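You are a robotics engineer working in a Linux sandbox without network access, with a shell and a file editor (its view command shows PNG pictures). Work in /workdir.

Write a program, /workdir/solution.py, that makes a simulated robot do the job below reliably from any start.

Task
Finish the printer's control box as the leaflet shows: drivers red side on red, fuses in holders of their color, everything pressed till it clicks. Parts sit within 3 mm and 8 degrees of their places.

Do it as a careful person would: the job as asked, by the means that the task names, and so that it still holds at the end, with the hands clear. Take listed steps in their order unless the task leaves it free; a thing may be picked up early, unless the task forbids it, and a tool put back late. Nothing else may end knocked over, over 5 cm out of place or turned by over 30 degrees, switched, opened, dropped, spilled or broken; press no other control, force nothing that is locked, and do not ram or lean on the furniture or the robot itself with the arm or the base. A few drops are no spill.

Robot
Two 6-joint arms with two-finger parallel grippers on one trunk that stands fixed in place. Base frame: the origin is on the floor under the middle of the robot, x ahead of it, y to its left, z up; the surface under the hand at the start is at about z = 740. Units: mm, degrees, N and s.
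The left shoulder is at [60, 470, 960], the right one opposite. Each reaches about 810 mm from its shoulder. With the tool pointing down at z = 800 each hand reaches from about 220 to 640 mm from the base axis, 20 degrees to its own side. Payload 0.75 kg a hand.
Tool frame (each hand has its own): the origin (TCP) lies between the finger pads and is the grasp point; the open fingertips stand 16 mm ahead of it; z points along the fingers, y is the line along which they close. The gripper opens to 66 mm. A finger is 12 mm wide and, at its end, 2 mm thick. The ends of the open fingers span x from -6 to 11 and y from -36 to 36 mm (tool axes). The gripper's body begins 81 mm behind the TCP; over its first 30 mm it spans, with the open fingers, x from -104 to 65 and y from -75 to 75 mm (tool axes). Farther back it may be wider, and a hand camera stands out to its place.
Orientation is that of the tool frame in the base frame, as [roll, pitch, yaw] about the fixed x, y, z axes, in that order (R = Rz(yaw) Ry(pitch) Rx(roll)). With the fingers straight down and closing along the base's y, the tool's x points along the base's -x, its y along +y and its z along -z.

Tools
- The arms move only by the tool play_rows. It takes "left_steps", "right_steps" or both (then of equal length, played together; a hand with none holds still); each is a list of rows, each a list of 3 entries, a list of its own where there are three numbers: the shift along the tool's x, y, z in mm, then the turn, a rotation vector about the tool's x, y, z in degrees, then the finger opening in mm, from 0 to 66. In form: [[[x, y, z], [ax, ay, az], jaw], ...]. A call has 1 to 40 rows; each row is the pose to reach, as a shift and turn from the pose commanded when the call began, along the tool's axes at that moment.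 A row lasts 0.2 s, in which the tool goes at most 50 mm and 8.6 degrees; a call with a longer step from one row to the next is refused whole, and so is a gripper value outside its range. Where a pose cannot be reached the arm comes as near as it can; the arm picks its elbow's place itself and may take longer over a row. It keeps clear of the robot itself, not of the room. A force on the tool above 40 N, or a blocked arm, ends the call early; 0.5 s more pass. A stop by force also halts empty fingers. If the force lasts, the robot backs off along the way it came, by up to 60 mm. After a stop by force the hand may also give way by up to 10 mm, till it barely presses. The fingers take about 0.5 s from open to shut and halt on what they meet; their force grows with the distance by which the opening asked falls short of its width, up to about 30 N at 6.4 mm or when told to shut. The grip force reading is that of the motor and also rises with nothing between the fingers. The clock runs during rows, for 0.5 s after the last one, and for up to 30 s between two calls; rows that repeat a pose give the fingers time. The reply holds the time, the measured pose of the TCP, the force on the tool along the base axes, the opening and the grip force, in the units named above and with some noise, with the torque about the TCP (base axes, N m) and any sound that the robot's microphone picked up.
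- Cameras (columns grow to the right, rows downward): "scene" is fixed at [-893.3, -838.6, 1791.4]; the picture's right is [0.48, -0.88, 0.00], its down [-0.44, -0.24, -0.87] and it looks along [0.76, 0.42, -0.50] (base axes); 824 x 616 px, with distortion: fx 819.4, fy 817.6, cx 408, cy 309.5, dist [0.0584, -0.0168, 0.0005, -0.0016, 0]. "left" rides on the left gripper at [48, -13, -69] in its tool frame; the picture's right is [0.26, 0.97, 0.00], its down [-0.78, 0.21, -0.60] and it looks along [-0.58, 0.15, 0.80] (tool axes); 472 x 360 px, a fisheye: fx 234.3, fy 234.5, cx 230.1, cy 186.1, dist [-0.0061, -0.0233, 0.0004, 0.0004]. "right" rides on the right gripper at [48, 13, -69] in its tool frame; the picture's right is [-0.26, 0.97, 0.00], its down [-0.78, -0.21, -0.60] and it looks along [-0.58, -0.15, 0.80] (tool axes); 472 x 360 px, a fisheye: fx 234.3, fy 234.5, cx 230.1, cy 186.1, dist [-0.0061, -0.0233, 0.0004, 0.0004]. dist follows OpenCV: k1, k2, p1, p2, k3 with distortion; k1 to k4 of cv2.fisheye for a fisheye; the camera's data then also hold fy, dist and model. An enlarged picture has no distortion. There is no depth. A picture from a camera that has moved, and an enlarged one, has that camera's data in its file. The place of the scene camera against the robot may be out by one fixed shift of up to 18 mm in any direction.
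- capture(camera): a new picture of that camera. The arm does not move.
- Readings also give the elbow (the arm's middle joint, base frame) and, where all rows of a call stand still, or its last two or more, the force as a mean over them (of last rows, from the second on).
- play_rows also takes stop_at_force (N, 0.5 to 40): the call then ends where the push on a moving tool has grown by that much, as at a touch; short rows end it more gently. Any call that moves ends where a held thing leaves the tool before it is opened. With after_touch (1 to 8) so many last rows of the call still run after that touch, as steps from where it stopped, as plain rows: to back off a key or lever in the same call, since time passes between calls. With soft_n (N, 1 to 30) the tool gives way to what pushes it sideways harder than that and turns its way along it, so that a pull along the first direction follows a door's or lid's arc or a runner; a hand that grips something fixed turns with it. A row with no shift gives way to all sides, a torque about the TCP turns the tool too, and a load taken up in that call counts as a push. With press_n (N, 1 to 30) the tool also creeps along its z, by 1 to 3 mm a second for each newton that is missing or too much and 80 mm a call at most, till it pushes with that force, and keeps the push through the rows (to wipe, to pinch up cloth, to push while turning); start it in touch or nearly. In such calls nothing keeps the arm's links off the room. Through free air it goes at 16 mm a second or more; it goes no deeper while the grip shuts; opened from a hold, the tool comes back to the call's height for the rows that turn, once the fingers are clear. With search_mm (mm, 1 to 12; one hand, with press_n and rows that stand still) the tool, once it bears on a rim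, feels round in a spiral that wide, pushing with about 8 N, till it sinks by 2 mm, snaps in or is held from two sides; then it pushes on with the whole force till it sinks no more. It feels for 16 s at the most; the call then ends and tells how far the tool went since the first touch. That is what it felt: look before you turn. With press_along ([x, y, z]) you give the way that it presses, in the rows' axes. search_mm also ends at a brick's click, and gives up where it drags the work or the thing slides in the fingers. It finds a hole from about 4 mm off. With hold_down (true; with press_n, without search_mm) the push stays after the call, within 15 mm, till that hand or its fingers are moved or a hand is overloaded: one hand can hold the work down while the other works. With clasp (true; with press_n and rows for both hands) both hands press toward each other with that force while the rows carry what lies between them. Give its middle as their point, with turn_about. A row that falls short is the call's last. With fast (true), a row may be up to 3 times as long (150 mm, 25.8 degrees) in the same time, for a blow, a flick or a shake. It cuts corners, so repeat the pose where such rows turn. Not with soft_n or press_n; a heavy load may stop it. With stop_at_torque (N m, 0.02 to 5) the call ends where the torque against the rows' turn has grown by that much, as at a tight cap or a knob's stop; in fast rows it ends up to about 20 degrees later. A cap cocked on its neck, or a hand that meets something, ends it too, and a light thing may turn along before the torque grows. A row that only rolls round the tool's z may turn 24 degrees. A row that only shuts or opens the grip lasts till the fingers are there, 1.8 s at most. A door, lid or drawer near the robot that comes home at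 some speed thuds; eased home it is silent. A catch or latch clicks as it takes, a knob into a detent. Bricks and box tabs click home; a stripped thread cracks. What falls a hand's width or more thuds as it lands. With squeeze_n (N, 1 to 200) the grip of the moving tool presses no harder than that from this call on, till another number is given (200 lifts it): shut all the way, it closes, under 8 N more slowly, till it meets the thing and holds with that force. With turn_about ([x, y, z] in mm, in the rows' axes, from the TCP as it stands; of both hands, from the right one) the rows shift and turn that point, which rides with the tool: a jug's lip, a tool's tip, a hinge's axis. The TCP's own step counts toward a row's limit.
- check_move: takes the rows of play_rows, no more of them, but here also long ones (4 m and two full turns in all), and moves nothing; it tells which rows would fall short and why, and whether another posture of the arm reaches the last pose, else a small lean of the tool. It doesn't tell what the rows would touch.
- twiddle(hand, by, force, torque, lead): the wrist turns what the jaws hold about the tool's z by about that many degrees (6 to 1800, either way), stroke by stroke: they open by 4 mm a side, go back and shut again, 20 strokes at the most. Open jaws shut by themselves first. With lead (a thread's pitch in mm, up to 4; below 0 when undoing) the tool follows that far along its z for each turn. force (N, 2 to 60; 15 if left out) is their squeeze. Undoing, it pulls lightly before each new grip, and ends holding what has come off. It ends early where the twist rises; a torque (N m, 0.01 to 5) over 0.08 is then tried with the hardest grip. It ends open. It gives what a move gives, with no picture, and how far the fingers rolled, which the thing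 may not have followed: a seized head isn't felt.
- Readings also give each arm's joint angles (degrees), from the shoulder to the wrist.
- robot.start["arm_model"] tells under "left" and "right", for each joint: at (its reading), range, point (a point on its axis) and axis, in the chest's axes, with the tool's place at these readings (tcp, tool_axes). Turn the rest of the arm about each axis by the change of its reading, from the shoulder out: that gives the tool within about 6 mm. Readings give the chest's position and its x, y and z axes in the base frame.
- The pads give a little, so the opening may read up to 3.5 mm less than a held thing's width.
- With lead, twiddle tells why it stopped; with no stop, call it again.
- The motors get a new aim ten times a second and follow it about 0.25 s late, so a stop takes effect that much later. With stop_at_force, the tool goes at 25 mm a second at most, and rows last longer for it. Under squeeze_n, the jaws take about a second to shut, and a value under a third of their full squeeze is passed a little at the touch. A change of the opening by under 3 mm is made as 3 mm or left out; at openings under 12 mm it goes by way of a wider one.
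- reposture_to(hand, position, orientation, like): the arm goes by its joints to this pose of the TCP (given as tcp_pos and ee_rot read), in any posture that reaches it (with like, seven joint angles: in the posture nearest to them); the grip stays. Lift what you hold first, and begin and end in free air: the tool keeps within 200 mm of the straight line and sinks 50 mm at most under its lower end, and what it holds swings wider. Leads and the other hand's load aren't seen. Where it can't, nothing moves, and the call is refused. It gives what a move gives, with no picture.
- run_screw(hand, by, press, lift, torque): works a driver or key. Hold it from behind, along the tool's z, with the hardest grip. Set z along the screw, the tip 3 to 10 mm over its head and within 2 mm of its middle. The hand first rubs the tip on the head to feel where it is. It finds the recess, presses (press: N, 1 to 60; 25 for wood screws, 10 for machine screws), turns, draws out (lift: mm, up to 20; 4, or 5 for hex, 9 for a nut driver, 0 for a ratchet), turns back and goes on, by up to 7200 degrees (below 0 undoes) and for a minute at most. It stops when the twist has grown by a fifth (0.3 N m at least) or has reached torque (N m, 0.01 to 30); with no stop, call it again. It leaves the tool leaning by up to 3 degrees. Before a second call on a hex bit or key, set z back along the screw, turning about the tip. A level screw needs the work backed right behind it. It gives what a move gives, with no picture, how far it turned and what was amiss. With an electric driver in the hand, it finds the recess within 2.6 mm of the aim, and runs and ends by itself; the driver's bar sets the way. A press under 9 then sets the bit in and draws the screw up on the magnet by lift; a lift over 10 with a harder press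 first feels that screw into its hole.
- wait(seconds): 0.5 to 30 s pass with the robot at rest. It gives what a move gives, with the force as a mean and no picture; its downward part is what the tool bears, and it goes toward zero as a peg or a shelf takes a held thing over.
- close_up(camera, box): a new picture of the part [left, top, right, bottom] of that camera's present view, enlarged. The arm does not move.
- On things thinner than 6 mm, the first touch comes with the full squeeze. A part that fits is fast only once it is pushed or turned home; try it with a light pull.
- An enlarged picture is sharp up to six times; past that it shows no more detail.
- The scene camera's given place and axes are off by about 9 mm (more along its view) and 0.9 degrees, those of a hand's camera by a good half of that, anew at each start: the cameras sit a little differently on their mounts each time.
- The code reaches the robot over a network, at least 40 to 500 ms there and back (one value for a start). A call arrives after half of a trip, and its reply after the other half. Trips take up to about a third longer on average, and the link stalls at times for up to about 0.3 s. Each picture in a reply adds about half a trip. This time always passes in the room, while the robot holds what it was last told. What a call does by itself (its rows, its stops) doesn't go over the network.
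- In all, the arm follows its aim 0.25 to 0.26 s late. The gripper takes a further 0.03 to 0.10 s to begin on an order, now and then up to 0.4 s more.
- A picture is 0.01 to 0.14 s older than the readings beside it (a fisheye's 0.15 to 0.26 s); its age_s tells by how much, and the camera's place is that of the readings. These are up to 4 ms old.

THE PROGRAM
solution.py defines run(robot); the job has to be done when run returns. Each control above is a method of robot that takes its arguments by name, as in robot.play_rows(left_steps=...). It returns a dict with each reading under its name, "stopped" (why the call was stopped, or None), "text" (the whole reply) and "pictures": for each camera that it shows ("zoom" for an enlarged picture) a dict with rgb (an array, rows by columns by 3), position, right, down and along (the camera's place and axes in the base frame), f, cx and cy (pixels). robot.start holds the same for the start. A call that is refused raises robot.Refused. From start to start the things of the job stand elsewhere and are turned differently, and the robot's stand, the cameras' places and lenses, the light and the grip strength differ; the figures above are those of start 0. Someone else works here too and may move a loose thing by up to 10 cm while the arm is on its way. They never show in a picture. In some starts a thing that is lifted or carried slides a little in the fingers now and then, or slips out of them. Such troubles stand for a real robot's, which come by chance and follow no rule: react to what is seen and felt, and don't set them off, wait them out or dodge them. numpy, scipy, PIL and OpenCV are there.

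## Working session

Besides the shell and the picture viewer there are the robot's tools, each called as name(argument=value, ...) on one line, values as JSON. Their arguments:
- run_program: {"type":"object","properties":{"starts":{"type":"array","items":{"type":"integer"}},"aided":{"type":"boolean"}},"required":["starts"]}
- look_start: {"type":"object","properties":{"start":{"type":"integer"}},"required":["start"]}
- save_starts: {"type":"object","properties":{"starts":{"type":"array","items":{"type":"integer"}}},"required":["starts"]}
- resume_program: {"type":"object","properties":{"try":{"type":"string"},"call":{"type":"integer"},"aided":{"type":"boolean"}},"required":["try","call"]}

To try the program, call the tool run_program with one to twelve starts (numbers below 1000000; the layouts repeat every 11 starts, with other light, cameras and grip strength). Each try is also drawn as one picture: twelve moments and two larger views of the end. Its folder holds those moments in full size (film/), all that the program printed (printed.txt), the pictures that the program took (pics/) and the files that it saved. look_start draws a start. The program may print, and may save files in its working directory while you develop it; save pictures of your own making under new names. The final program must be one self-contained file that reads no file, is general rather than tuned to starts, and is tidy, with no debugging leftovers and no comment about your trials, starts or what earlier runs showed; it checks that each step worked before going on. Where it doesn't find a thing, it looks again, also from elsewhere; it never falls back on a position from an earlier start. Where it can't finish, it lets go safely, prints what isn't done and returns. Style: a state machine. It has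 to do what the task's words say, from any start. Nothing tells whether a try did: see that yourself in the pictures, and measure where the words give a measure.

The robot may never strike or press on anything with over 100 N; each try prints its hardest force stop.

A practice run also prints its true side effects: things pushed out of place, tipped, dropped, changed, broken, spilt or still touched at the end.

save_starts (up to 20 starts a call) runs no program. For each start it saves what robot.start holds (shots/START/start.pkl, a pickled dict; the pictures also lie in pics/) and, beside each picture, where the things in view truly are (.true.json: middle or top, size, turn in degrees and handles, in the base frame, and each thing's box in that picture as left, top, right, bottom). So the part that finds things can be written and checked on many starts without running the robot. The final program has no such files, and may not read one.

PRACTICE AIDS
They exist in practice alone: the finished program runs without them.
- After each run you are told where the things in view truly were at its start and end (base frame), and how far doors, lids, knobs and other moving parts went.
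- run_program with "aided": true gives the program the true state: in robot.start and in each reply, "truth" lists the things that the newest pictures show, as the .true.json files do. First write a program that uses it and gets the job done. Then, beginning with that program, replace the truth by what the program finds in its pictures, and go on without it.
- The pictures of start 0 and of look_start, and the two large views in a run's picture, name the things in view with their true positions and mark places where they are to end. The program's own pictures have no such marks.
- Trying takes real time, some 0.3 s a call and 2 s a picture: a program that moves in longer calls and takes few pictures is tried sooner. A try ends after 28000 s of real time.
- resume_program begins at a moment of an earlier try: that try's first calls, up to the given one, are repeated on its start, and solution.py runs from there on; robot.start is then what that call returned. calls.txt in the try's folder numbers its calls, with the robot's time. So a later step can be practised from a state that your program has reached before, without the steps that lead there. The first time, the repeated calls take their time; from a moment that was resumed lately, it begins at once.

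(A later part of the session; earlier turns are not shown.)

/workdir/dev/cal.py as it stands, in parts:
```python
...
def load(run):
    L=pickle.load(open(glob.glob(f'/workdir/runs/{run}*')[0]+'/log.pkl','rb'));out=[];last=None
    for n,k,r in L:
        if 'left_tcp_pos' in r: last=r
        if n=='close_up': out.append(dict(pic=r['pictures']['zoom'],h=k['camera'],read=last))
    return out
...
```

```bash
cd /workdir && cat src/c_vision.py src/d_arm.py
```

```text
# ---------------------------------------------------------------------------------------------
# Seeing: finding a model in a picture by its colours, and fitting it to the edges
# ---------------------------------------------------------------------------------------------


def unit(vector):
    return vector / length(vector)[..., None]


def project(lens, points):
    """Pixels of points that are given in the camera's axes."""
    across = length(points[..., :2])[..., None] + 1e-9
    if lens.get("model") == "fisheye":
        angle = np.arctan2(across, points[..., 2:])
        radius = angle * np.polyval([*lens["dist"][::-1], 1], angle ** 2)
    else:
        radius = across / np.maximum(points[..., 2:], 1e-3)
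    focal = lens["f"], lens.get("fy", lens["f"])
    return points[..., :2] / across * radius * focal + (lens["cx"] - 0.5, lens["cy"] - 0.5)


class View:
    """A picture, the pose of its camera, and the (shape, pose) pairs that may hide things in it."""

    def __init__(self, picture, camera, screens=()):
        self.lens, self.camera, self.screens = picture, camera, list(screens)
        channels = np.array([[1 / 3, 1, 0.5], [1 / 3, -1, 0.5], [1 / 3, 0, -1]], np.float32)
        self.colour = cv2.GaussianBlur(picture["rgb"].astype(np.float32), (0, 0), 0.8) @ channels

    @property
    def eye(self):
        return self.camera[:3, 3]

    def move(self, change):
        """Correct the place of the camera, and of the screens with it."""
        self.camera = change @ self.camera
        self.screens = [(shape, change @ pose) for shape, pose in self.screens]

    def pixels(self, points):
        return project(self.lens, carry(inverse(self.camera), points))

    def shows(self, pixels):
        inside = ((pixels > 4) & (pixels < np.array(self.colour.shape[1::-1]) - 5)).all(-1)
        if self.lens.get("model") == "fisheye":
            inside &= length(pixels - (self.lens["cx"], self.lens["cy"])) < self.lens["f"] * 0.97
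        return inside

    def sample(self, pixels, blur=0.0):
        colour = cv2.GaussianBlur(self.colour, (0, 0), blur) if blur > 0.7 else self.colour
        return cv2.remap(colour, pixels.astype(np.float32), None, cv2.INTER_LINEAR, None, cv2.BORDER_REPLICATE)

    def evidence(self, grid, scene):
        """For each paint, from -1 to 1: how much better than the known scene it explains each point."""
        pixels = self.pixels(grid)
        colour = self.sample(pixels, 0.35 * np.median(length(np.diff(pixels, axis=1))))
        level = colour[..., :1] + 15
        tone = np.concatenate([np.log(level / 130), colour[..., 1:] / level], -1)
        misfit = np.stack([0.5 * (((tone - mean) / stray) ** 2).sum(-1) + np.log(stray).sum()
                           for mean, stray in zip(TONE, STRAY)]).clip(max=1.0)
        known = cast(scene + self.screens, self.eye, unit(grid - self.eye).reshape(-1, 3))[1].reshape(grid.shape[:2])
        ground = np.full(known.shape, np.inf)
        for paint in np.unique(known):
            near = cv2.dilate((known == paint).astype(np.uint8), np.ones((3, 3))) > 0
            ground[near] = np.minimum(ground, misfit[paint])[near]
        clear = self.shows(pixels) & (cv2.dilate((known == PAINT["hidden"]).astype(np.uint8), np.ones((3, 3))) == 0)
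        return ((ground - misfit) / 3).clip(-1, 1).astype(np.float32) * clear


class Outline:
    """Points along those edges of a posed shape that a view shows."""

    def __init__(self, shape, pose, view, ground, most):
        front = (shape.normal @ carry(inverse(pose), view.eye) > shape.offset)[shape.beside]
        wanted = np.where(shape.smooth, front[:, 0] != front[:, 1], front.any(1))
        wanted &= shape.paint[shape.beside[:, 0]] != PAINT["hidden"]
        wanted &= (carry(inverse(view.camera) @ pose, shape.edges)[..., 2] > 5).all(1)
        edge = np.flatnonzero(wanted)
        ends = view.pixels(carry(pose, shape.edges[edge]))
        count = np.minimum(length(ends[:, 1] - ends[:, 0]) / 4 + 0.6, 400).astype(int)
        share = (np.arange(count.sum()) - np.repeat(count.cumsum() - count, count) + 0.5) / np.repeat(count, count)
        edge = np.repeat(edge, count)
        along = shape.edges[edge, 1] - shape.edges[edge, 0]
        points = shape.edges[edge, 0] + along * share[:, None]
        keep = np.flatnonzero(view.shows(view.pixels(carry(pose, points))))
        keep = keep[np.linspace(0, len(keep) - 1, min(len(keep), most)).astype(int)]
        edge, along, points = edge[keep], along[keep] @ pose[:3, :3].T, points[keep]

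        world = carry(pose, points)
        depth = length(world - view.eye)
        aside = unit(np.cross(world - view.eye, along)) * (0.8 * depth / view.lens["f"])[:, None]
        tangent = unit(view.pixels(world + 0.01 * unit(along)) - view.pixels(world))
        normal = tangent[:, ::-1] * (1, -1)
        normal *= np.sign(((view.pixels(world + aside) - view.pixels(world)) * normal).sum(1))[:, None]
        rays = unit(np.r_[world + aside, world - aside] - view.eye)
        reach, face = (found.reshape(2, -1) for found in shape.cast(pose, view.eye, rays))
        screened = cast(view.screens, view.eye, rays)[0].reshape(2, -1)
        paint = np.where(np.isfinite(reach), shape.paint[face], PAINT[ground])
        paint[screened < reach] = PAINT["any"]
        same = paint[0] == paint[1]
        seen = ((shape.solid[face] == shape.solid[shape.beside[edge, 0]]) & np.isfinite(reach)).any(0)
        seen &= (reach.min(0) > depth * (1 - 5 / view.lens["f"]) - 0.25) & (screened > depth).all(0)
        seen &= (paint != PAINT["hidden"]).all(0)
        seen &= ~(same & ((shape.normal[face[0]] * shape.normal[face[1]]).sum(1) > 0.9))
        self.view, self.points, self.normal = view, points[seen], normal[seen]
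        self.sign, self.weight = CONTRAST[paint[0], paint[1]][seen], np.where(same, 0.25, 1.0)[seen]

    def match(self, pose, sigma):
        """For each point: how many pixels off the likeliest edge lies, and how good that edge is."""
        reach = int(2.5 * sigma) + 4
        steps = np.arange(-reach, reach + 1)
        line = self.view.pixels(carry(pose, self.points))[:, None] + steps[:, None] * self.normal[:, None]
        aside = self.normal[:, None, ::-1] * (1.5, -1.5)
        colour = sum(self.view.sample(line + aside * i) for i in (-1, 0, 1)) / 3
        slope, sign = (colour[:, 2:] - colour[:, :-2]) * (1, 0.8, 0.8), self.sign[:, None]
        right = np.where(sign == 0, 0.6 * np.abs(slope), np.maximum(slope * sign, 0))
        strength = np.maximum(length(right) - 1.5 * length(np.maximum(-slope * sign, 0)), 0)
        before, here, after = strength[:, :-2], strength[:, 1:-1], strength[:, 2:]
        peak = (here > before) & (here >= after)
        off = steps[2:-2] + np.where(peak, 0.5 * (before - after) / np.minimum(before - 2 * here + after, -1e-6), 0)
        quality = peak * here ** 2 / (here ** 2 + 81) * np.exp(-0.5 * (off / sigma) ** 2)
        return off[np.arange(len(off)), quality.argmax(1)], quality.max(1)


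def fit(shape, pose, views, spread, sigmas=(8, 5, 3, 2, 1.2), ground="table", prior=None, most=600):
    """Move a shape onto the edges in the views. Gives its pose and the share of edges found.

    `spread` tells how far, along and about its own axes, it may lie from `prior`.
    """
    prior = pose if prior is None else prior
    stiffness = np.diag(1.0 / np.square(spread))
    for sigma in sigmas:
        outlines = [Outline(shape, pose, view, ground, most) for view in views]
        outlines = [outline for outline in outlines if len(outline.points)]
        for _ in range(2):
            normal, pull = stiffness.copy(), -stiffness @ gap(prior, pose)
            for outline in outlines:
                off, quality = outline.match(pose, sigma)
                pixels = outline.view.pixels(carry(pose, outline.points + 0.1 * np.eye(4, 3, -1)[:, None]))
                slope = ((pixels[1:] - pixels[0]) * outline.normal).sum(-1).T / 0.1
                slope = np.c_[slope, np.radians(np.cross(outline.points, slope))]
                weight = outline.weight * quality / (2 * sigma) ** 2
                normal += slope.T @ (slope * weight[:, None])
                pull += slope.T @ (weight * off)
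            pose = pose @ nudge(np.linalg.solve(normal, pull))
    found = sum(outline.match(pose, sigmas[-1])[1] @ outline.weight for outline in outlines)
    return pose, found / (sum(outline.weight.sum() for outline in outlines) + 10)


def best_fit(shape, guesses, views, spread, ground="table", prior=None, sigmas=(8, 5, 3, 2, 1.2)):
    """Fit from several first guesses, and polish the one that suits best."""
    tried = [fit(shape, guess, views, spread, sigmas, ground, prior, 250) + (guess,) for guess in guesses]
    pose, _, guess = max(tried, key=lambda one: one[1])
    return fit(shape, pose, views, spread, (2, 1.2, 1.2), ground, guess if prior is None else prior, 1500)


def facing_grid(eye, centre, cell, half):
    """A square grid of points round `centre`, across the line of sight."""
    sight = unit(centre - eye)
    across = unit(np.cross(sight, np.eye(3)[np.abs(sight).argmin()]))
    steps = np.arange(-half, half + 1) * cell
    return centre + steps[None, :, None] * across + steps[:, None, None] * np.cross(sight, across)


def colour_fit(shape, pose, view, scene):
    """The share of a posed shape, as far as it is in sight, that has the right colours."""
    grid = facing_grid(view.eye, carry(pose, shape.middle), shape.radius / 28, 28)
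    evidence, rays = view.evidence(grid, scene).reshape(len(PAINT), -1), unit(grid - view.eye).reshape(-1, 3)
    depth, face = shape.cast(pose, view.eye, rays)
    seen = np.flatnonzero((depth < cast(view.screens, view.eye, rays)[0]) & view.shows(view.pixels(grid)).ravel())
    return evidence[shape.paint[face[seen]], seen].sum() / (len(seen) + 100)


def likely_poses(shape, view, centre, slack, attitudes, scene, count):
    """Try each attitude at all places within `slack` of `centre`; give the poses that suit best."""
    cell, half = shape.radius / 15, 15
    spare = int(slack / cell) + 1
    grid = facing_grid(view.eye, centre, cell, half + spare)
    windows = np.lib.stride_tricks.sliding_window_view(view.evidence(grid, scene), (2 * spare + 1,) * 2, (1, 2))
    rays = unit(grid[spare:-spare, spare:-spare] - view.eye).reshape(-1, 3)
    found = []
    for attitude in attitudes:
        pose = placed(attitude, centre) @ shift(*-shape.middle)
        depth, face = shape.cast(pose, view.eye, rays)
        hit = np.flatnonzero(np.isfinite(depth))
        score = windows[(shape.paint[face[hit]], *np.divmod(hit, 2 * half + 1))].sum(0)
        row, column = np.unravel_index(score.argmax(), score.shape)
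        found.append((score.max(), shift(*grid[row + half, column + half] - centre) @ pose))
    return [pose for _, pose in sorted(found, key=lambda one: -one[0])[:count]]


def onto_table(shape, pose, eye):
    """Slide a pose along the line of sight till it rests on the table."""
    sight = carry(pose, shape.middle) - eye
    return shift(*sight * (TABLE - carry(pose, shape.corners)[:, 2].min()) / sight[2]) @ pose


def recognise(shape, view, guesses, spread, scene):
    """Fit each guess; give the best pose, and from 0 to 1 how well its edges and colours agree."""
    pixel = length(carry(guesses[0], shape.middle) - view.eye) / view.lens["f"]
    sigmas = np.geomspace(max(shape.radius / 12 / pixel, 2), 1.2, 5)
    tried = []
    for guess in guesses:
        pose, edges = fit(shape, guess, [view], spread, sigmas, most=300)
        tried.append((edges + colour_fit(shape, pose, view, scene), pose, guess))
    _, pose, guess = max(tried, key=lambda one: one[0])
    pose, edges = fit(shape, pose, [view], spread, (2, 1.2, 1.2), prior=guess, most=1500)
    return pose, (edges + colour_fit(shape, pose, view, scene)) / 2


# ---------------------------------------------------------------------------------------------
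# The arms
# ---------------------------------------------------------------------------------------------

TIP = shift(3.1, 0, 16.5)       # from the TCP to the hand's frame
WRIST = (-3.1, 0, -216.3)       # the middle of the wrist in the hand's frame
UPPER_ARM, FOREARM, STRETCH = np.hypot(60, 300), 300.0, 599.0
LOWEST = np.array([-170, -100, 8, -165, -100, -168])
HIGHEST = np.array([170, 68, 172, 165, 122, 168])
STIFFNESS = np.array([43, 265, 227, 10.9, 37, 10.4])    # of the joints, in N m a radian
FRICTION = np.array([0.33, 0.8, 0.55, 0.7, 0.5, 0.7])   # how far each trails its aim
SAG = np.array([0, -0.45, 0.1, 0, 0, 0])
UP = np.array([0.0, 0.0, 1.0])


class Trouble(Exception):
    """A step did not work."""


class Dropped(Trouble):
    """What a hand held has left it."""


def lattice(*axes):
    return np.stack(np.meshgrid(*axes), -1).reshape(-1, len(axes))


@functools.lru_cache
def gripper_hull(opening, outward):
    """Points on the gripper in the hand's frame, each with the radius that it stands for."""
    groups = []
    for back in (0, 3, 6, 10, 15, 22, 30, 40, 55, 75):
        share = min(back / 40, 1.4)
        across = opening / 2 + np.array([4 * share, 1.6 + 17.8 * share])
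        along = np.linspace(-5 - 14.6 * share, 5 + 7.8 * share, 4)
        groups.append((lattice(along, np.r_[across, -across], [-back]), 0.04 * back))
    groups.append((lattice((36, 53), (-10 - 13 * outward, 10 - 13 * outward), (-79, -92)), 7))
    groups.append((lattice(np.linspace(-97, 52, 8), np.linspace(-66, 66, 7), [-107]), 13))
    groups.append((lattice((-95, -45, 5, 50), (-64, 0, 64), (-140,)), 22))
    groups.append((lattice([0], [0], (-180, -216)), 50))
    return np.concatenate([np.c_[points, [radius] * len(points)] for points, radius in groups])


class Link:
    """The robot, and what it last reported."""

    def __init__(self, robot):
        self.robot, self.latest, self.sounds = robot, robot.start, []

    def call(self, name, **arguments):
        try:
            reply = getattr(self.robot, name)(**arguments)
        except self.robot.Refused as refusal:
            raise Trouble(f"{name} was refused: {refusal}") from None
        if "left_tcp_pos" in reply:
            self.latest = reply
        if reply.get("heard"):
            self.sounds.append(str(reply["heard"]))
        return reply


class Hand:
    """One arm. Joint angles are as the motors count them; poses are where the hand truly is."""

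    def __init__(self, link, side):
        self.link, self.side, self.outward = link, side, 1 if side == "left" else -1
        self.shoulder = np.add(link.latest["arm_model"][side]["point"][1], link.latest["chest position"])
        self.error = np.zeros(12)   # offsets of the joints, then of the hand on the wrist
        self.aim, self.jaw = self.angles, min(self.width, 66.0)
        self.lags = {}              # how far the joints trailed, by the ways in which they moved
        self.load = self.hold = self.held_width = None  # the thing in the fingers, and its pose there
        picture = link.latest["pictures"][side]
        self.lens = {key: value for key, value in picture.items() if key != "rgb"}
        axes = Rotation.from_matrix(np.transpose([picture[key] for key in ("right", "down", "along")]))
        self.camera = inverse(self.pose) @ shift(*picture["position"]) @ turn(*axes.as_rotvec(degrees=True))
        self.home = shift(self.shoulder[0] + 250, self.shoulder[1] * 0.9, TABLE + 260) @ pointing(0)

    # Readings

    @property
    def width(self):
        return self.link.latest[f"{self.side}_grip_width"]

    @property
    def angles(self):
        reading = self.link.latest
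        rotation = Rotation.from_euler("xyz", reading[f"{self.side}_ee_rot"], degrees=True)
        pose = shift(*reading[f"{self.side}_tcp_pos"]) @ turn(*rotation.as_rotvec(degrees=True)) @ TIP
        mirror = -self.outward
        near = np.delete(reading[f"{self.side}_joint angles"], 2) * (mirror, 1, 1, mirror, 1, mirror)
        return self.solve(pose, near)

    @property
    def pose(self):
        return self.pose_at(self.angles)

    # Kinematics

    def elbow(self, q):
        return shift(*self.shoulder) @ turn(z=q[0]) @ turn(y=q[1]) @ shift(60, 0, 300) @ turn(y=q[2] - 90)

    def forward(self, q):
        wrist = self.elbow(q) @ shift(FOREARM) @ turn(x=q[3]) @ turn(y=q[4]) @ turn(x=q[5]) @ turn(y=90)
        return wrist @ shift(*np.negative(WRIST))

    def reach_for(self, wrist):
        """The first three angles, which bring the wrist to this point or as near as they can."""
        way = wrist - self.shoulder
        span = np.clip(length(way), 100, STRETCH)
        raised, bend = np.degrees(np.arccos([
            (UPPER_ARM ** 2 + span ** 2 - FOREARM ** 2) / (2 * UPPER_ARM * span),
            (UPPER_ARM ** 2 + FOREARM ** 2 - span ** 2) / (2 * UPPER_ARM * FOREARM)]))
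        crank = heading((300, 60))
        return np.array([heading(way), heading((way[2], length(way[:2]))) - raised - crank, 180 + crank - bend])

    def solve(self, pose, near=None):
        arm = self.reach_for(carry(pose, WRIST))
        m = inverse(turn(z=arm[0]) @ turn(y=arm[1] + arm[2] - 90)) @ pose @ turn(y=-90)
        roll, pitch, spin = np.degrees([np.arctan2(m[1, 0], -m[2, 0]), np.arccos(np.clip(m[0, 0], -1, 1)),
                                        np.arctan2(m[0, 1], m[0, 2])])
        both = np.array([[*arm, roll, pitch, spin], [*arm, wrap(roll + 180), -pitch, wrap(spin + 180)]])
        if near is None:
            return both[int(abs(roll) > 110)]
        both = near + wrap(both - near)
        return both[np.abs(both - near).sum(1).argmin()]

    def pose_at(self, q, error=None):
        error = self.error if error is None else error
        return self.forward(q + error[:6]) @ nudge(error[6:])

    def joints(self, pose, near=None):
        return self.solve(pose @ inverse(nudge(self.error[6:])), near) - self.error[:6]

    def strain(self, pose):
        """How awkward a pose is for this arm: 0 if easy, infinite if out of its reach."""
        span = length(carry(pose, WRIST) - self.shoulder)
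        if not 230 < span < STRETCH - 5:
            return np.inf
        q = self.joints(pose)
        room = np.minimum(q - LOWEST, HIGHEST - q)
        if room.min() < 0 or abs(q[4]) < 10:
            return np.inf
        return (max(span - 560, 0) / 25 + max(4 - room[1], 0) / 4 + max(15 - room[5], 0) / 5
                + max(30 - abs(q[4]), 0) / 10 + abs(q[3]) / 100 + abs(q[5]) / 300)

    def hull(self, pose, opening=None, loaded=True):
        """Points, with radii, on the gripper at this pose and on what it carries."""
        points = gripper_hull(round(self.width if opening is None else opening), self.outward)
        if loaded and self.load:
            held = carry(self.hold, self.load.kind.shape.points)
            points = np.r_[points, np.c_[held, np.zeros(len(held))]]
        return np.c_[carry(pose, points[:, :3]), points[:, 3]]

    def bulk(self, q):
        """A coarser hull that includes the forearm."""
        forearm = carry(self.elbow(q), lattice(np.linspace(0, FOREARM, 6), [0], [0]))
        return np.r_[self.hull(self.pose_at(q), loaded=False)[::3], np.c_[forearm, [50] * 6]]

    # Paths, as lists of joint angles

    def straight(self, start, end, near, step=12.0):
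        way = gap(start, end)
        path = [near]
        for share in np.linspace(0, 1, 2 + int(max(length(way[:3]) / step, length(way[3:]) / 3)))[1:]:
            path.append(self.joints(start @ nudge(way * share), path[-1]))
        return path[1:]

    def sweep(self, start, end):
        """The wrist goes straight while its own joints turn evenly."""
        first, last = (carry(self.forward(q), WRIST) for q in (start, end))
        rows = max(length(last - first) / 30, np.abs(end - start)[3:].max() / 6)
        return [np.r_[self.reach_for(first + (last - first) * share), (start + (end - start) * share)[3:]]
                for share in np.linspace(0, 1, 2 + int(rows))]

    # Moving

    def play(self, path, jaw=None, rest=0):
        """Aim at each set of angles in turn, and stay on the last for `rest` more rows."""
        self.jaw = self.jaw if jaw is None else float(np.clip(jaw, 0, 66))
        aims = [self.aim]
        for q in path:
            step = gap(self.forward(aims[-1]), self.forward(q))
            aims += list(np.linspace(aims[-1], q, 2 + int(max(length(step[:3]) / 42, length(step[3:]) / 7.8)))[1:])
        aims = aims[1:] + aims[-1:] * rest
        for first in range(0, len(aims), 40):
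            batch, origin = aims[first:first + 40], self.forward(self.aim) @ inverse(TIP)
            steps = [gap(origin, self.forward(q) @ inverse(TIP)).tolist() for q in batch]
            reply = self.link.call("play_rows", **{f"{self.side}_steps": [[s[:3], s[3:], self.jaw] for s in steps]})
            problem = reply["stopped"] or ("out of reach" in reply["text"] and "out of reach")
            self.aim = self.angles if problem else batch[-1]
            self.check_load()
            if problem:
                raise Trouble(f"the {self.side} hand stopped: {problem}")

    def check_load(self):
        if self.load and self.width < self.held_width * 0.35:
            raise Dropped(f"the {self.load.kind.name} left the {self.side} hand")

    def grip(self, jaw):
        self.play([], jaw, rest=4)

    def glide(self, goal, step=12.0, jaw=None, rest=0):
        """Go straight from where the hand is, the joints trailing as they do now."""
        now = self.angles
        self.play([q + self.aim - now for q in self.straight(self.pose, goal, now, step)], jaw, rest)

    def back_off(self, way, jaw=None):
        """Go straight by this vector, and a little more for the play in the joints."""
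        self.glide(shift(*way + 10 * unit(way)) @ self.pose, jaw=jaw)

    def line_up(self, goal, way, tolerance, tries=5):
        """Run up to a pose along `way`, again and again, till the aim makes up for the joints' friction."""
        end = self.joints(goal, self.angles)
        run = end - self.joints(shift(*-20 * way) @ goal, end)
        sense = np.where(run < -0.05, -1, 1)
        run = sense * np.maximum(np.abs(run), 2.8 * FRICTION)
        lag = self.lags.setdefault(tuple(sense), sense * FRICTION + SAG)
        for _ in range(tries):
            self.play([end + lag - run * share for share in (1, 1, 1, 0.8, 0.6, 0.4, 0.2, 0.08, 0)], rest=1)
            lag += (end - self.angles).clip(-2, 2)
            miss = gap(placed(np.eye(4), goal[:3, 3]), self.pose)[:3]
            aside = length(np.cross(miss, way))
            if aside < tolerance and abs(miss @ way) < 2 * tolerance and length(gap(goal, self.pose)[3:]) < 2 * tolerance:
                break

    def give(self, force):
        """By how much the joints' aims must lead for the fingertips to push with this force."""
        q = self.angles
        moves = np.array([self.forward(q + step)[:3, 3] - self.forward(q)[:3, 3] for step in 0.01 * np.eye(6)])
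        return np.degrees(moves @ force / np.radians(0.01) / 1000 / STIFFNESS)

    # Looking

    def view(self, picture, screens=()):
        own = [(fingers(self.width, 0.8), self.pose)]
        return View(picture, self.pose @ self.camera, own + list(screens))

    def overview(self):
        return self.view(self.link.call("capture", camera=self.side)["pictures"][self.side])

    def close_up(self, point, radius, screens=()):
        """An enlarged picture of what lies within `radius` of a point."""
        seen = carry(inverse(self.pose @ self.camera), point)
        half = np.clip(self.lens["f"] * np.arctan(radius / length(seen)), 30, 170)
        middle = np.clip(project(self.lens, seen), half, (472 - half, 360 - half))
        box = [float(edge) for edge in (*middle - half, *middle + half)]
        return self.view(self.link.call("close_up", camera=self.side, box=box)["pictures"]["zoom"], screens)
```

View /workdir/start0/pics/000_scene.png

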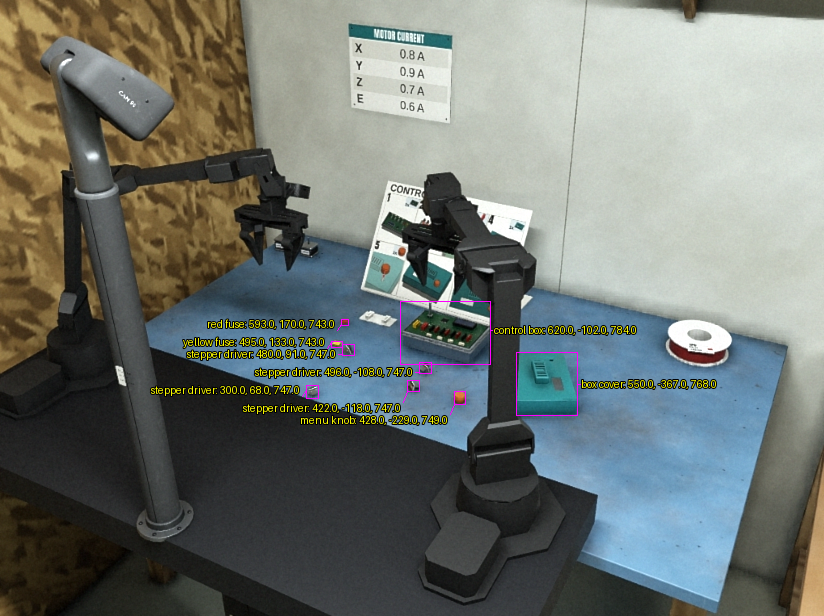

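```bash
cd /workdir && ls dev data runs | head -120; cat dev/dbg.py; cat dev/t1.py; cat solution.py | head -80
```

```text
data:
11.pkl
11_big.pkl
11_cal.pkl
12.pkl
12_big.pkl
12_cal.pkl
13.pkl
13_big.pkl
13_cal.pkl
14.pkl
14_big.pkl
14_cal.pkl
15.pkl
15_big.pkl
15_cal.pkl
16.pkl
16_big.pkl
16_cal.pkl
17.pkl
17_big.pkl
17_cal.pkl
18.pkl
18_big.pkl
18_cal.pkl
19.pkl
19_big.pkl
19_cal.pkl
20.pkl
20_big.pkl
20_cal.pkl
21.pkl
21_big.pkl
21_cal.pkl
paint.pkl

dev:
__pycache__
arm2.py
base.py
c1.py
c2.py
c3.py
c4.py
c5.py
c6.py
c7.py
cal.py
dbg.py
hand.py
kin.py
mont.py
prog.py
sh.py
shapes.py
t1.py
t2.py
t3.py
vis.py

runs:
002_start1
003_start1
004_start1
005_start1
006_start1
007_start2
009_start7
010_start1
011_start1
012_start1
013_start1
014_start1
015_start1
016_start1
017_start1
018_start1
019_start1
020_start1
021_start1
022_start1
023_start1
024_start1
025_start1
026_start2
027_start11
027_start13
027_start16
027_start18
028_start11
028_start12
028_start14
028_start15
028_start17
028_start19
028_start20
028_start21
import numpy as np,cv2,pickle,sys,time
import prog as P
np.set_printoptions(precision=2,suppress=True,linewidth=200)
def draw(shape,pose,v,im=None,k=1,ground='table'):
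    if im is None: im=cv2.resize((255*(v.lens['rgb']/255.)**.7).astype(np.uint8),None,fx=k,fy=k,interpolation=cv2.INTER_CUBIC)
    o=P.Outline(shape,pose,v,ground,3000)
    if len(o.points):
        d,q=o.match(pose,1.2)
        for a,q in zip(v.pixels(P.carry(pose,o.points)),q): cv2.circle(im,tuple(int(x) for x in np.round(((a+.5)*k-.5)*16)),14,(0,255,0) if q>.3 else (255,0,255),-1,cv2.LINE_AA,4)
    return im
def sheet(ims,cols,size=None,name='/tmp/m.png'):
    if size: ims=[cv2.resize(i,None,fx=size/max(i.shape[:2]),fy=size/max(i.shape[:2]),interpolation=cv2.INTER_AREA) for i in ims]
    h=max(i.shape[0] for i in ims);w=max(i.shape[1] for i in ims);M=np.zeros((h*((len(ims)+cols-1)//cols),w*cols,3),np.uint8)
    for j,i in enumerate(ims): M[j//cols*h:j//cols*h+i.shape[0],j%cols*w:j%cols*w+i.shape[1]]=i
    cv2.imwrite(name,M[...,::-1])
def brief(M): return '(%.1f %.1f %.1f | %.1f %.1f %.1f)'%(*M[:3,3],*P.Rotation.from_matrix(M[:3,:3]).as_euler('xyz',degrees=True))
from dbg import *
from prog import *
S,Q=pickle.load(open('../data/paint.pkl','rb'));D={}
RESTS={DRIVER:[turn(y=-103.6),turn(y=103.6),turn(x=104),turn(x=-104),turn(),turn(x=180)],KNOB:[turn(),turn(x=180),turn(x=90)]}
for f in FUSES.values(): RESTS[f]=[turn(y=-88),turn(x=180),turn(x=90)]
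rng=np.random.default_rng(0);bad=[]
for p in Q[int(sys.argv[1])::2]:
    if p['n'] not in D: D={p['n']:pickle.load(open(f'../data/{p["n"]}.pkl','rb'))}
    e=D[p['n']]['D'][p['i']];nm=p['name'];sh=DRIVER if 'driver' in nm else KNOB if 'knob' in nm else FUSES[nm.split()[0]]
    v=View(e['pic'],p['H']@e['cam'],[(fingers(66,1.5,'hidden'),p['H'])]);W=p['H']@p['X'];t=time.time()
    c=carry(W,sh.middle)+[*rng.uniform(-8,8,2),0]
    G=likely_poses(sh,v,c,14,[turn(z=a)@r for r in RESTS[sh] for a in range(0,360,12)],[],8);t1=time.time()
    X,sc=recognise(sh,v,[onto_table(sh,g,v.eye) for g in G],(3,3,3,5,5,5),[])
    g=gap(W,X);ed=fit(sh,X,[v],(3,3,3,5,5,5),(1.2,))[1]
    ok=length(g[3:])<8 or sh is KNOB and X[2,2]>.9 or sh in FUSES.values() and length(gap(W@turn(z=180),X)[3:])<8
    if not ok or sc<.6: print(p['n'],nm,'%.2f %.2f (%.2f)'%(sc,ed,p['sc']),g,'%.1f %.1f'%(t1-t,time.time()-t1));bad.append(draw(sh,X,v)[140:330,140:330])
    else: print('%s%.2f/%.2f'%(nm[0],sc,ed-p['sc']),end=' ')
print(t1-t,time.time()-t1)
if bad: sheet(bad,6,300,f'/tmp/m{sys.argv[1]}.png')
import sys; sys.path.insert(0,'/workdir/dev')
from hand import *
import arm2,json,os,glob
from a_geometry import pointing,shift,turn,heading
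def run(robot):
    k=Link(robot);n=int(os.getcwd().split('start')[-1]);rng=np.random.default_rng(n)
    th={}
    for c in('scene','left','right'):
        for t in json.load(open(f'/workdir/shots/{n%11}/pics/000_{c}.true.json'))['things']: th[(t['name'],tuple(t['centre']))]=t
    th=list(th.values());D=[];A={h:arm2.Arm(h.side) for h in(k.L,k.R)}
    def go(h,G):
        a=A[h];h.play(a.swing(a.joints(h.aim,h.q*a.sg),a.joints(G))+[G]*3)
    def rec(h,kind,pic,**e): D.append(dict(side=h.side,kind=kind,pic=pic,at=h.at,q=h.q,cam=h.cam,width=h.width,force=h.force,torque=k.last[h.side+'_torque'],aim=h.aim,**e))
    def zoom(h,kind,P,rad,**e):
        v=h.view(carry(inv(h.at),P),rad);rec(h,kind,k.log[-1][2]['pictures']['zoom'],**e)
    def aimed(h,P,dist,yaw,tilt):
        G=pointing(yaw,tilt);ray=np.array([-.3,-np.sign(h.cam[1,3])*.05,.95]);G[:3,3]=P-G[:3,:3]@(h.cam[:3,3]+ray*dist);return G
    park={h:shift(300,s*420,1020)@pointing(0) for h,s in((k.L,1),(k.R,-1))}
    go(k.R,park[k.R])
    for h,s in((k.L,1),(k.R,-1)):
        for x,y,tl in((300,330,0),(520,330,15),(480,60,15),(290,60,0)):
            go(h,shift(x,s*y,990)@pointing(0,tl));rec(h,'fish',k.call('capture',camera=h.side)['pictures'][h.side])
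        big=[t for t in th if t['name'] in('control box','box cover')];got=0
        for i in range(3000):
            t=big[got%3==2];P=np.array(t['centre'],float)
            G=aimed(h,P,rng.uniform(200,420),heading(P-A[h].shoulder)+rng.uniform(-110,110),rng.uniform(-15,50))
            if i%200==199: got+=1
            if not A[h].ok(G) or G[2,3]<900 or s*G[1,3]<-220 or G[0,3]<230 or G[0,3]>680 or abs(A[h].joints(G)[4])<15: continue
            go(h,G);zoom(h,'big',P,135,thing=t);got+=1
            if got>=6: break
        for t in th:
            if t['name'].split()[-1] not in('driver','fuse','knob'): continue
            P=np.array(t['centre'],float)
            if np.linalg.norm(P-A[h].shoulder)>np.linalg.norm(P-A[k.R if h is k.L else k.L].shoulder): continue
            for tl in range(0,50,5):
                G=aimed(h,P,260,heading(P-A[h].shoulder),tl)
                if A[h].ok(G) and G[2,3]>890: go(h,G);zoom(h,'part',P,60,thing=t);break
        go(h,park[h])
    pickle.dump(dict(D=D,things=th,lens={h.side:h.lens for h in A}),open(f'/workdir/data/{n}.pkl','wb'))
```

```bash
cd /workdir && python3 - <<'E'
import json,glob
for s in range(11):
    th={}
    for f in glob.glob(f'shots/{s}/pics/*.true.json'):
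        d=json.load(open(f))
        L=d if isinstance(d,list) else d.get('things',d)
        for t in L: th[t['name']]=t
    if s==0:
        for t in th.values(): print(t)
    print(s,' | '.join(f"{n[:14]} {[round(v) for v in (t.get('middle') or t.get('top'))[:2]]}" for n,t in sorted(th.items()) if 'fuse' in n or 'driver' in n or 'rack' in n))
E
```

```text
{'name': 'control box', 'centre': [620.0, -102.0, 784.0], 'size': [186.0, 126.0, 88.0], 'yaw': 90.0, 'tilt': 0, 'foot_top_z': [740.0, 828.0], 'box': [90, 185, 146, 244]}
{'name': 'stepper driver', 'centre': [422.0, -118.0, 747.0], 'size': [16.0, 20.0, 22.0], 'yaw': -45.0, 'tilt': 104, 'foot_top_z': [737.0, 757.0]}
{'name': 'red fuse', 'centre': [593.0, 170.0, 743.0], 'size': [6.0, 19.0, 19.0], 'yaw': -141.0, 'tilt': 88, 'foot_top_z': [739.0, 746.0], 'box': [215, 217, 225, 225]}
{'name': 'yellow fuse', 'centre': [495.0, 133.0, 743.0], 'size': [6.0, 19.0, 19.0], 'yaw': -180.0, 'tilt': 88, 'foot_top_z': [739.0, 746.0], 'box': [209, 179, 218, 189]}
{'name': 'box cover', 'centre': [550.0, -367.0, 768.0], 'size': [186.0, 126.0, 56.0], 'yaw': 28.0, 'tilt': 0, 'foot_top_z': [740.0, 796.0], 'box': [3, 118, 39, 147]}
{'name': 'menu knob', 'centre': [428.0, -229.0, 749.0], 'size': [25.0, 25.0, 18.0], 'yaw': -43.0, 'tilt': 0, 'foot_top_z': [740.0, 758.0], 'box': [56, 115, 70, 130]}Traceback (most recent call last):
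  File "<stdin>", line 10, in <module>
  File "<stdin>", line 10, in <genexpr>
TypeError: 'NoneType' object is not subscriptable
```

```bash
cd /workdir && python3 - <<'E'
import json,glob,pickle
L={}
for s in range(11):
    th={}
    for k in (s,s+11,s+22):
      for f in glob.glob(f'shots/{k}/pics/*.true.json'):
        for t in json.load(open(f))['things']: th[(t['name'],tuple(t['centre']))]=t
    L[s]=list(th.values())
    print(s,' | '.join(f"{n[0].replace('stepper ','')[:10]} {t['centre'][0]:.0f},{t['centre'][1]:.0f}" for n,t in sorted(th.items()) if not any(w in n[0] for w in('box','knob'))))
pickle.dump(L,open('data/layouts.pkl','wb'))
print([t for t in L[0] if 'rack' in t['name'] or 'spool' in t['name'] or 'leaf' in t['name']])
E
cat dev/t2.py dev/t3.py | head -80; cat dev/c6.py | head -40
```

```text
0 fuse rack 647,105 | red fuse 593,170 | driver 300,68 | driver 422,-118 | driver 480,91 | driver 496,-108 | yellow fus 495,133
1 fuse rack 647,205 | red fuse 533,-72 | driver 464,196 | driver 472,132 | driver 473,131 | driver 533,-23 | driver 674,122 | yellow fus 295,82
2 fuse rack 647,205 | leaflet 798,-100 | red fuse 613,270 | driver 310,141 | driver 361,56 | driver 581,-128 | driver 622,125 | yellow fus 478,201
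3 fuse rack 647,105 | leaflet 803,27 | red fuse 580,-232 | driver 336,53 | driver 379,-76 | driver 401,172 | driver 417,50 | yellow fus 421,105
4 fuse rack 647,255 | red fuse 492,318 | driver 392,126 | driver 453,120 | driver 453,121 | driver 470,272 | driver 585,391 | yellow fus 581,220
5 fuse rack 647,305 | red fuse 631,56 | driver 388,380 | driver 587,378 | driver 588,377 | driver 612,127 | driver 628,420 | yellow fus 616,258 | yellow fus 617,258
6 fuse rack 647,205 | red fuse 562,30 | driver 464,201 | driver 512,93 | driver 551,108 | driver 554,177 | yellow fus 465,77
7 fuse rack 697,305 | red fuse 670,422 | driver 401,171 | driver 524,-8 | driver 524,-7 | driver 524,338 | driver 627,328 | yellow fus 564,290
8 fuse rack 647,305 | red fuse 637,197 | driver 344,87 | driver 444,215 | driver 531,205 | driver 531,206 | driver 544,155 | yellow fus 493,140
9 fuse rack 647,155 | red fuse 426,42 | driver 312,98 | driver 538,211 | driver 554,107 | driver 615,234 | yellow fus 479,143
10 red fuse 510,172 | driver 325,-95 | driver 325,-94 | driver 329,-42 | driver 483,88 | driver 533,131 | driver 533,132 | yellow fus 419,162
[{'name': 'fuse rack', 'centre': [647.0, 105.0, 746.0], 'size': [90.0, 40.0, 12.0], 'yaw': -90.0, 'tilt': 0, 'foot_top_z': [740.0, 752.0], 'box': [179, 223, 225, 246]}]
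from dbg import *
from prog import *
import itertools
S,Q=pickle.load(open('../data/paint.pkl','rb'));V=[]
for p in Q:
    if 'knob' not in p['name']: continue
    e=pickle.load(open(f'../data/{p["n"]}.pkl','rb'))['D'][p['i']]
    v=View(e['pic'],p['H']@e['cam']);W=p['W'];K=Shape([drum(0,0,(12.2,12.2),(0,14),'orange'),drum(0,0,(12.2,10.7),(14,18),'orange')])
    X=recognise(K,v,[onto_table(K,g,v.eye) for g in likely_poses(K,v,carry(W,(0,0,9)),15,[turn()],[],1)],(3,3,2,1,1,1),[])[0];V.append((v,X))
out=[]
for r0,r1,h,r2 in itertools.product((11.8,12.2),(11.8,12.2),(11,13,14,15,16),(10,10.4,10.8,11.2)):
    K=Shape([drum(0,0,(r0,r1),(0,h),'orange'),drum(0,0,(r1,r2),(h,18),'orange')])
    R=[fit(K,W,[v],(5,5,5,1,1,1),(3,2,1.2)) for v,W in V]
    out.append((np.mean([r[1] for r in R]).round(3),r0,r1,h,r2,np.median([r[0][2,3]-740 for r in R]).round(1)))
for o in sorted(out)[::-1][:8]: print(*o)
from dbg import *
from prog import *
ims=[]
for n,k in((12,1),(16,10),(17,8),(15,2),(17,5),(20,8)):
    d=pickle.load(open(f'../data/{n}.pkl','rb'));E=[e for e in d['D'] if e['kind']=='big'];b=pickle.load(open(f'../data/{n}_big.pkl','rb'))[k];e=E[k]
    sh=BOX if b['name']=='control box' else COVER;v=View(e['pic'],e['cam']);X,sc=fit(sh,b['X'],[v],(9,9,9,5,5,5),(2,1.2),most=1500);print(sc,b['sc'])
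    u=v.pixels(carry(X,sh.corners));a=np.maximum(u.min(0)-8,0).astype(int)*2;c=(u.max(0)+8).astype(int)*2
    ims.append(draw(sh,X,v,k=2)[a[1]:c[1],a[0]:c[0]])
sheet(ims,3,600)
from hand import *
import arm2,sys
def labels(sh,X,v,step=2):
    g=np.stack(np.meshgrid(np.arange(0,472,step),np.arange(0,472,step)),-1).reshape(-1,2).astype(float)
    u=v.px(carry(inv(v.cam)@X,sh.corners));ok=((g>u.min(0)-12)&(g<u.max(0)+12)).all(1);lab=np.full(len(g),-1);M=inv(v.cam)@X
    z,f=sh.cast(inv(M)[:3,3],v.rays(g[ok])@M[:3,:3]);l=np.where(np.isfinite(z),sh.paint[f],NAMES.index('table'))
    zs,_=v.screen.cast(v.cam[:3,3],v.rays(g[ok])@v.cam[:3,:3].T);l[np.isfinite(zs)]=-1;lab[ok]=l
    lab=lab.reshape(472//step,-1).astype(np.int16);k=np.ones((2,2),np.uint8);return np.where(cv2.erode(lab,k)==cv2.dilate(lab,k),lab,-1)
S=[];P=[]
for n in range(11,22):
    d=pickle.load(open(f'../data/{n}.pkl','rb'));cal=pickle.load(open(f'../data/{n}_cal.pkl','rb'));B=iter(pickle.load(open(f'../data/{n}_big.pkl','rb')))
    for i,e in enumerate(d['D']):
        if e['kind']=='fish': continue
        t=e['thing'];v=View(e['pic'],e['cam'],Shape(fingers(66,2)));nm=t['name']
        if e['kind']=='big':
            b=next(B);X,sc=b['X'],b['sc'];sh=BOARD if nm=='control box' else COVER
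        else:
            a=arm2.Arm(e['side']);x=cal[e['side']];H=a.pose(a.joints(e['at'],e['q']*a.sg)+x[:6])@nudge(x[6:])
            sh,R,c,dy=(DRIVER,LIE,5.8,180) if 'driver' in nm else (KNOB,np.eye(4),9,0) if 'knob' in nm else (FUSE[nm.split()[0]],FLAT,3,0)
            W=rot(z=t['yaw']+dy)@R;W[:2,3]=t['centre'][:2]-carry(W,(0,0,c))[:2];W[2,3]+=740
            X,sc,sd=max((fit(sh,inv(H)@tr(x,y)@W,[v],(6,4,2.5,1.5,1.2),spread=(3,3,3,2,2,2),most=400) for x in(-2.5,0,2.5) for y in(-2.5,0,2.5)),key=lambda f:f[1])
            P.append(dict(n=n,i=i,name=nm,X=X,H=H,W=W,sc=sc))
        if sc<.5: continue
        lab=labels(sh,X,v);im=cv2.GaussianBlur(v.rgb.astype(np.float32),(0,0),1)[::2,::2]
        for k in np.unique(lab[lab>=0]):
            px=im[lab==k];S.append((n,e['side'],nm,NAMES[k],px[np.random.permutation(len(px))[:300]]))
pickle.dump((S,P),open('../data/paint.pkl','wb'))
```

View /workdir/start0/pics/000_left.png

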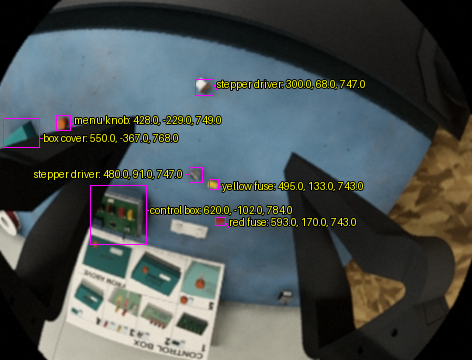

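```bash
cd /workdir && grep -l least_squares dev/c*.py; cat dev/c5.py | head -30; head -12 runs/028_start12/calls.txt | cut -c1-200; ls runs/028_start12 runs/028_start12/pics | head -20
```

```text
dev/c2.py
dev/c5.py
dev/cal.py
from hand import *
import arm2,sys
from scipy.optimize import least_squares
def model(a,q,x): return a.pose(q+x[:6])@nudge(x[6:12])
out={}
for n in map(int,sys.argv[1:]):
    d=pickle.load(open(f'../data/{n}.pkl','rb'));E=pickle.load(open(f'../data/{n}_big.pkl','rb'));cal={}
    for side in('left','right'):
        a=arm2.Arm(side);F=[e for e in E if e['side']==side and e['sc']>.5]
        def res(x,raw=False):
            r=np.array([offset(e['W'],model(a,e['q'],x)@e['X']) for e in F])
            return r if raw else np.r_[(r/[1,1,1.5,.35,.35,.35]).ravel(),x/np.r_[[2]*6,[3]*3,[.6]*3]]
        x=least_squares(res,np.zeros(12),loss='soft_l1').x;r=res(x,True);cal[side]=x
        print(n,side,len(F),'%.1f/%.2f'%(np.sqrt((r[:,:3]**2).sum(1).mean()),np.sqrt((r[:,3:]**2).sum(1).mean())),x.round(1),np.round([e['sc'] for e in E if e['side']==side],2))
    pickle.dump(cal,open(f'../data/{n}_cal.pkl','wb'))
1 3.9 s play_rows
2 6.5 s play_rows
3 6.8 s capture
4 9.6 s play_rows
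5 9.8 s capture
6 13.4 s play_rows
7 13.7 s capture
8 16.4 s play_rows
9 16.7 s capture
10 21.2 s play_rows
11 21.6 s close_up
12 23.9 s play_rows
runs/028_start12:
calls.txt
film
film.png
pics
printed.txt
solution.py

runs/028_start12/pics:
000_left.json
000_left.png
000_right.json
000_right.png
000_scene.json
000_scene.png
004_left.json
004_left.png
006_left.json
006_left.png
009_left.json
```

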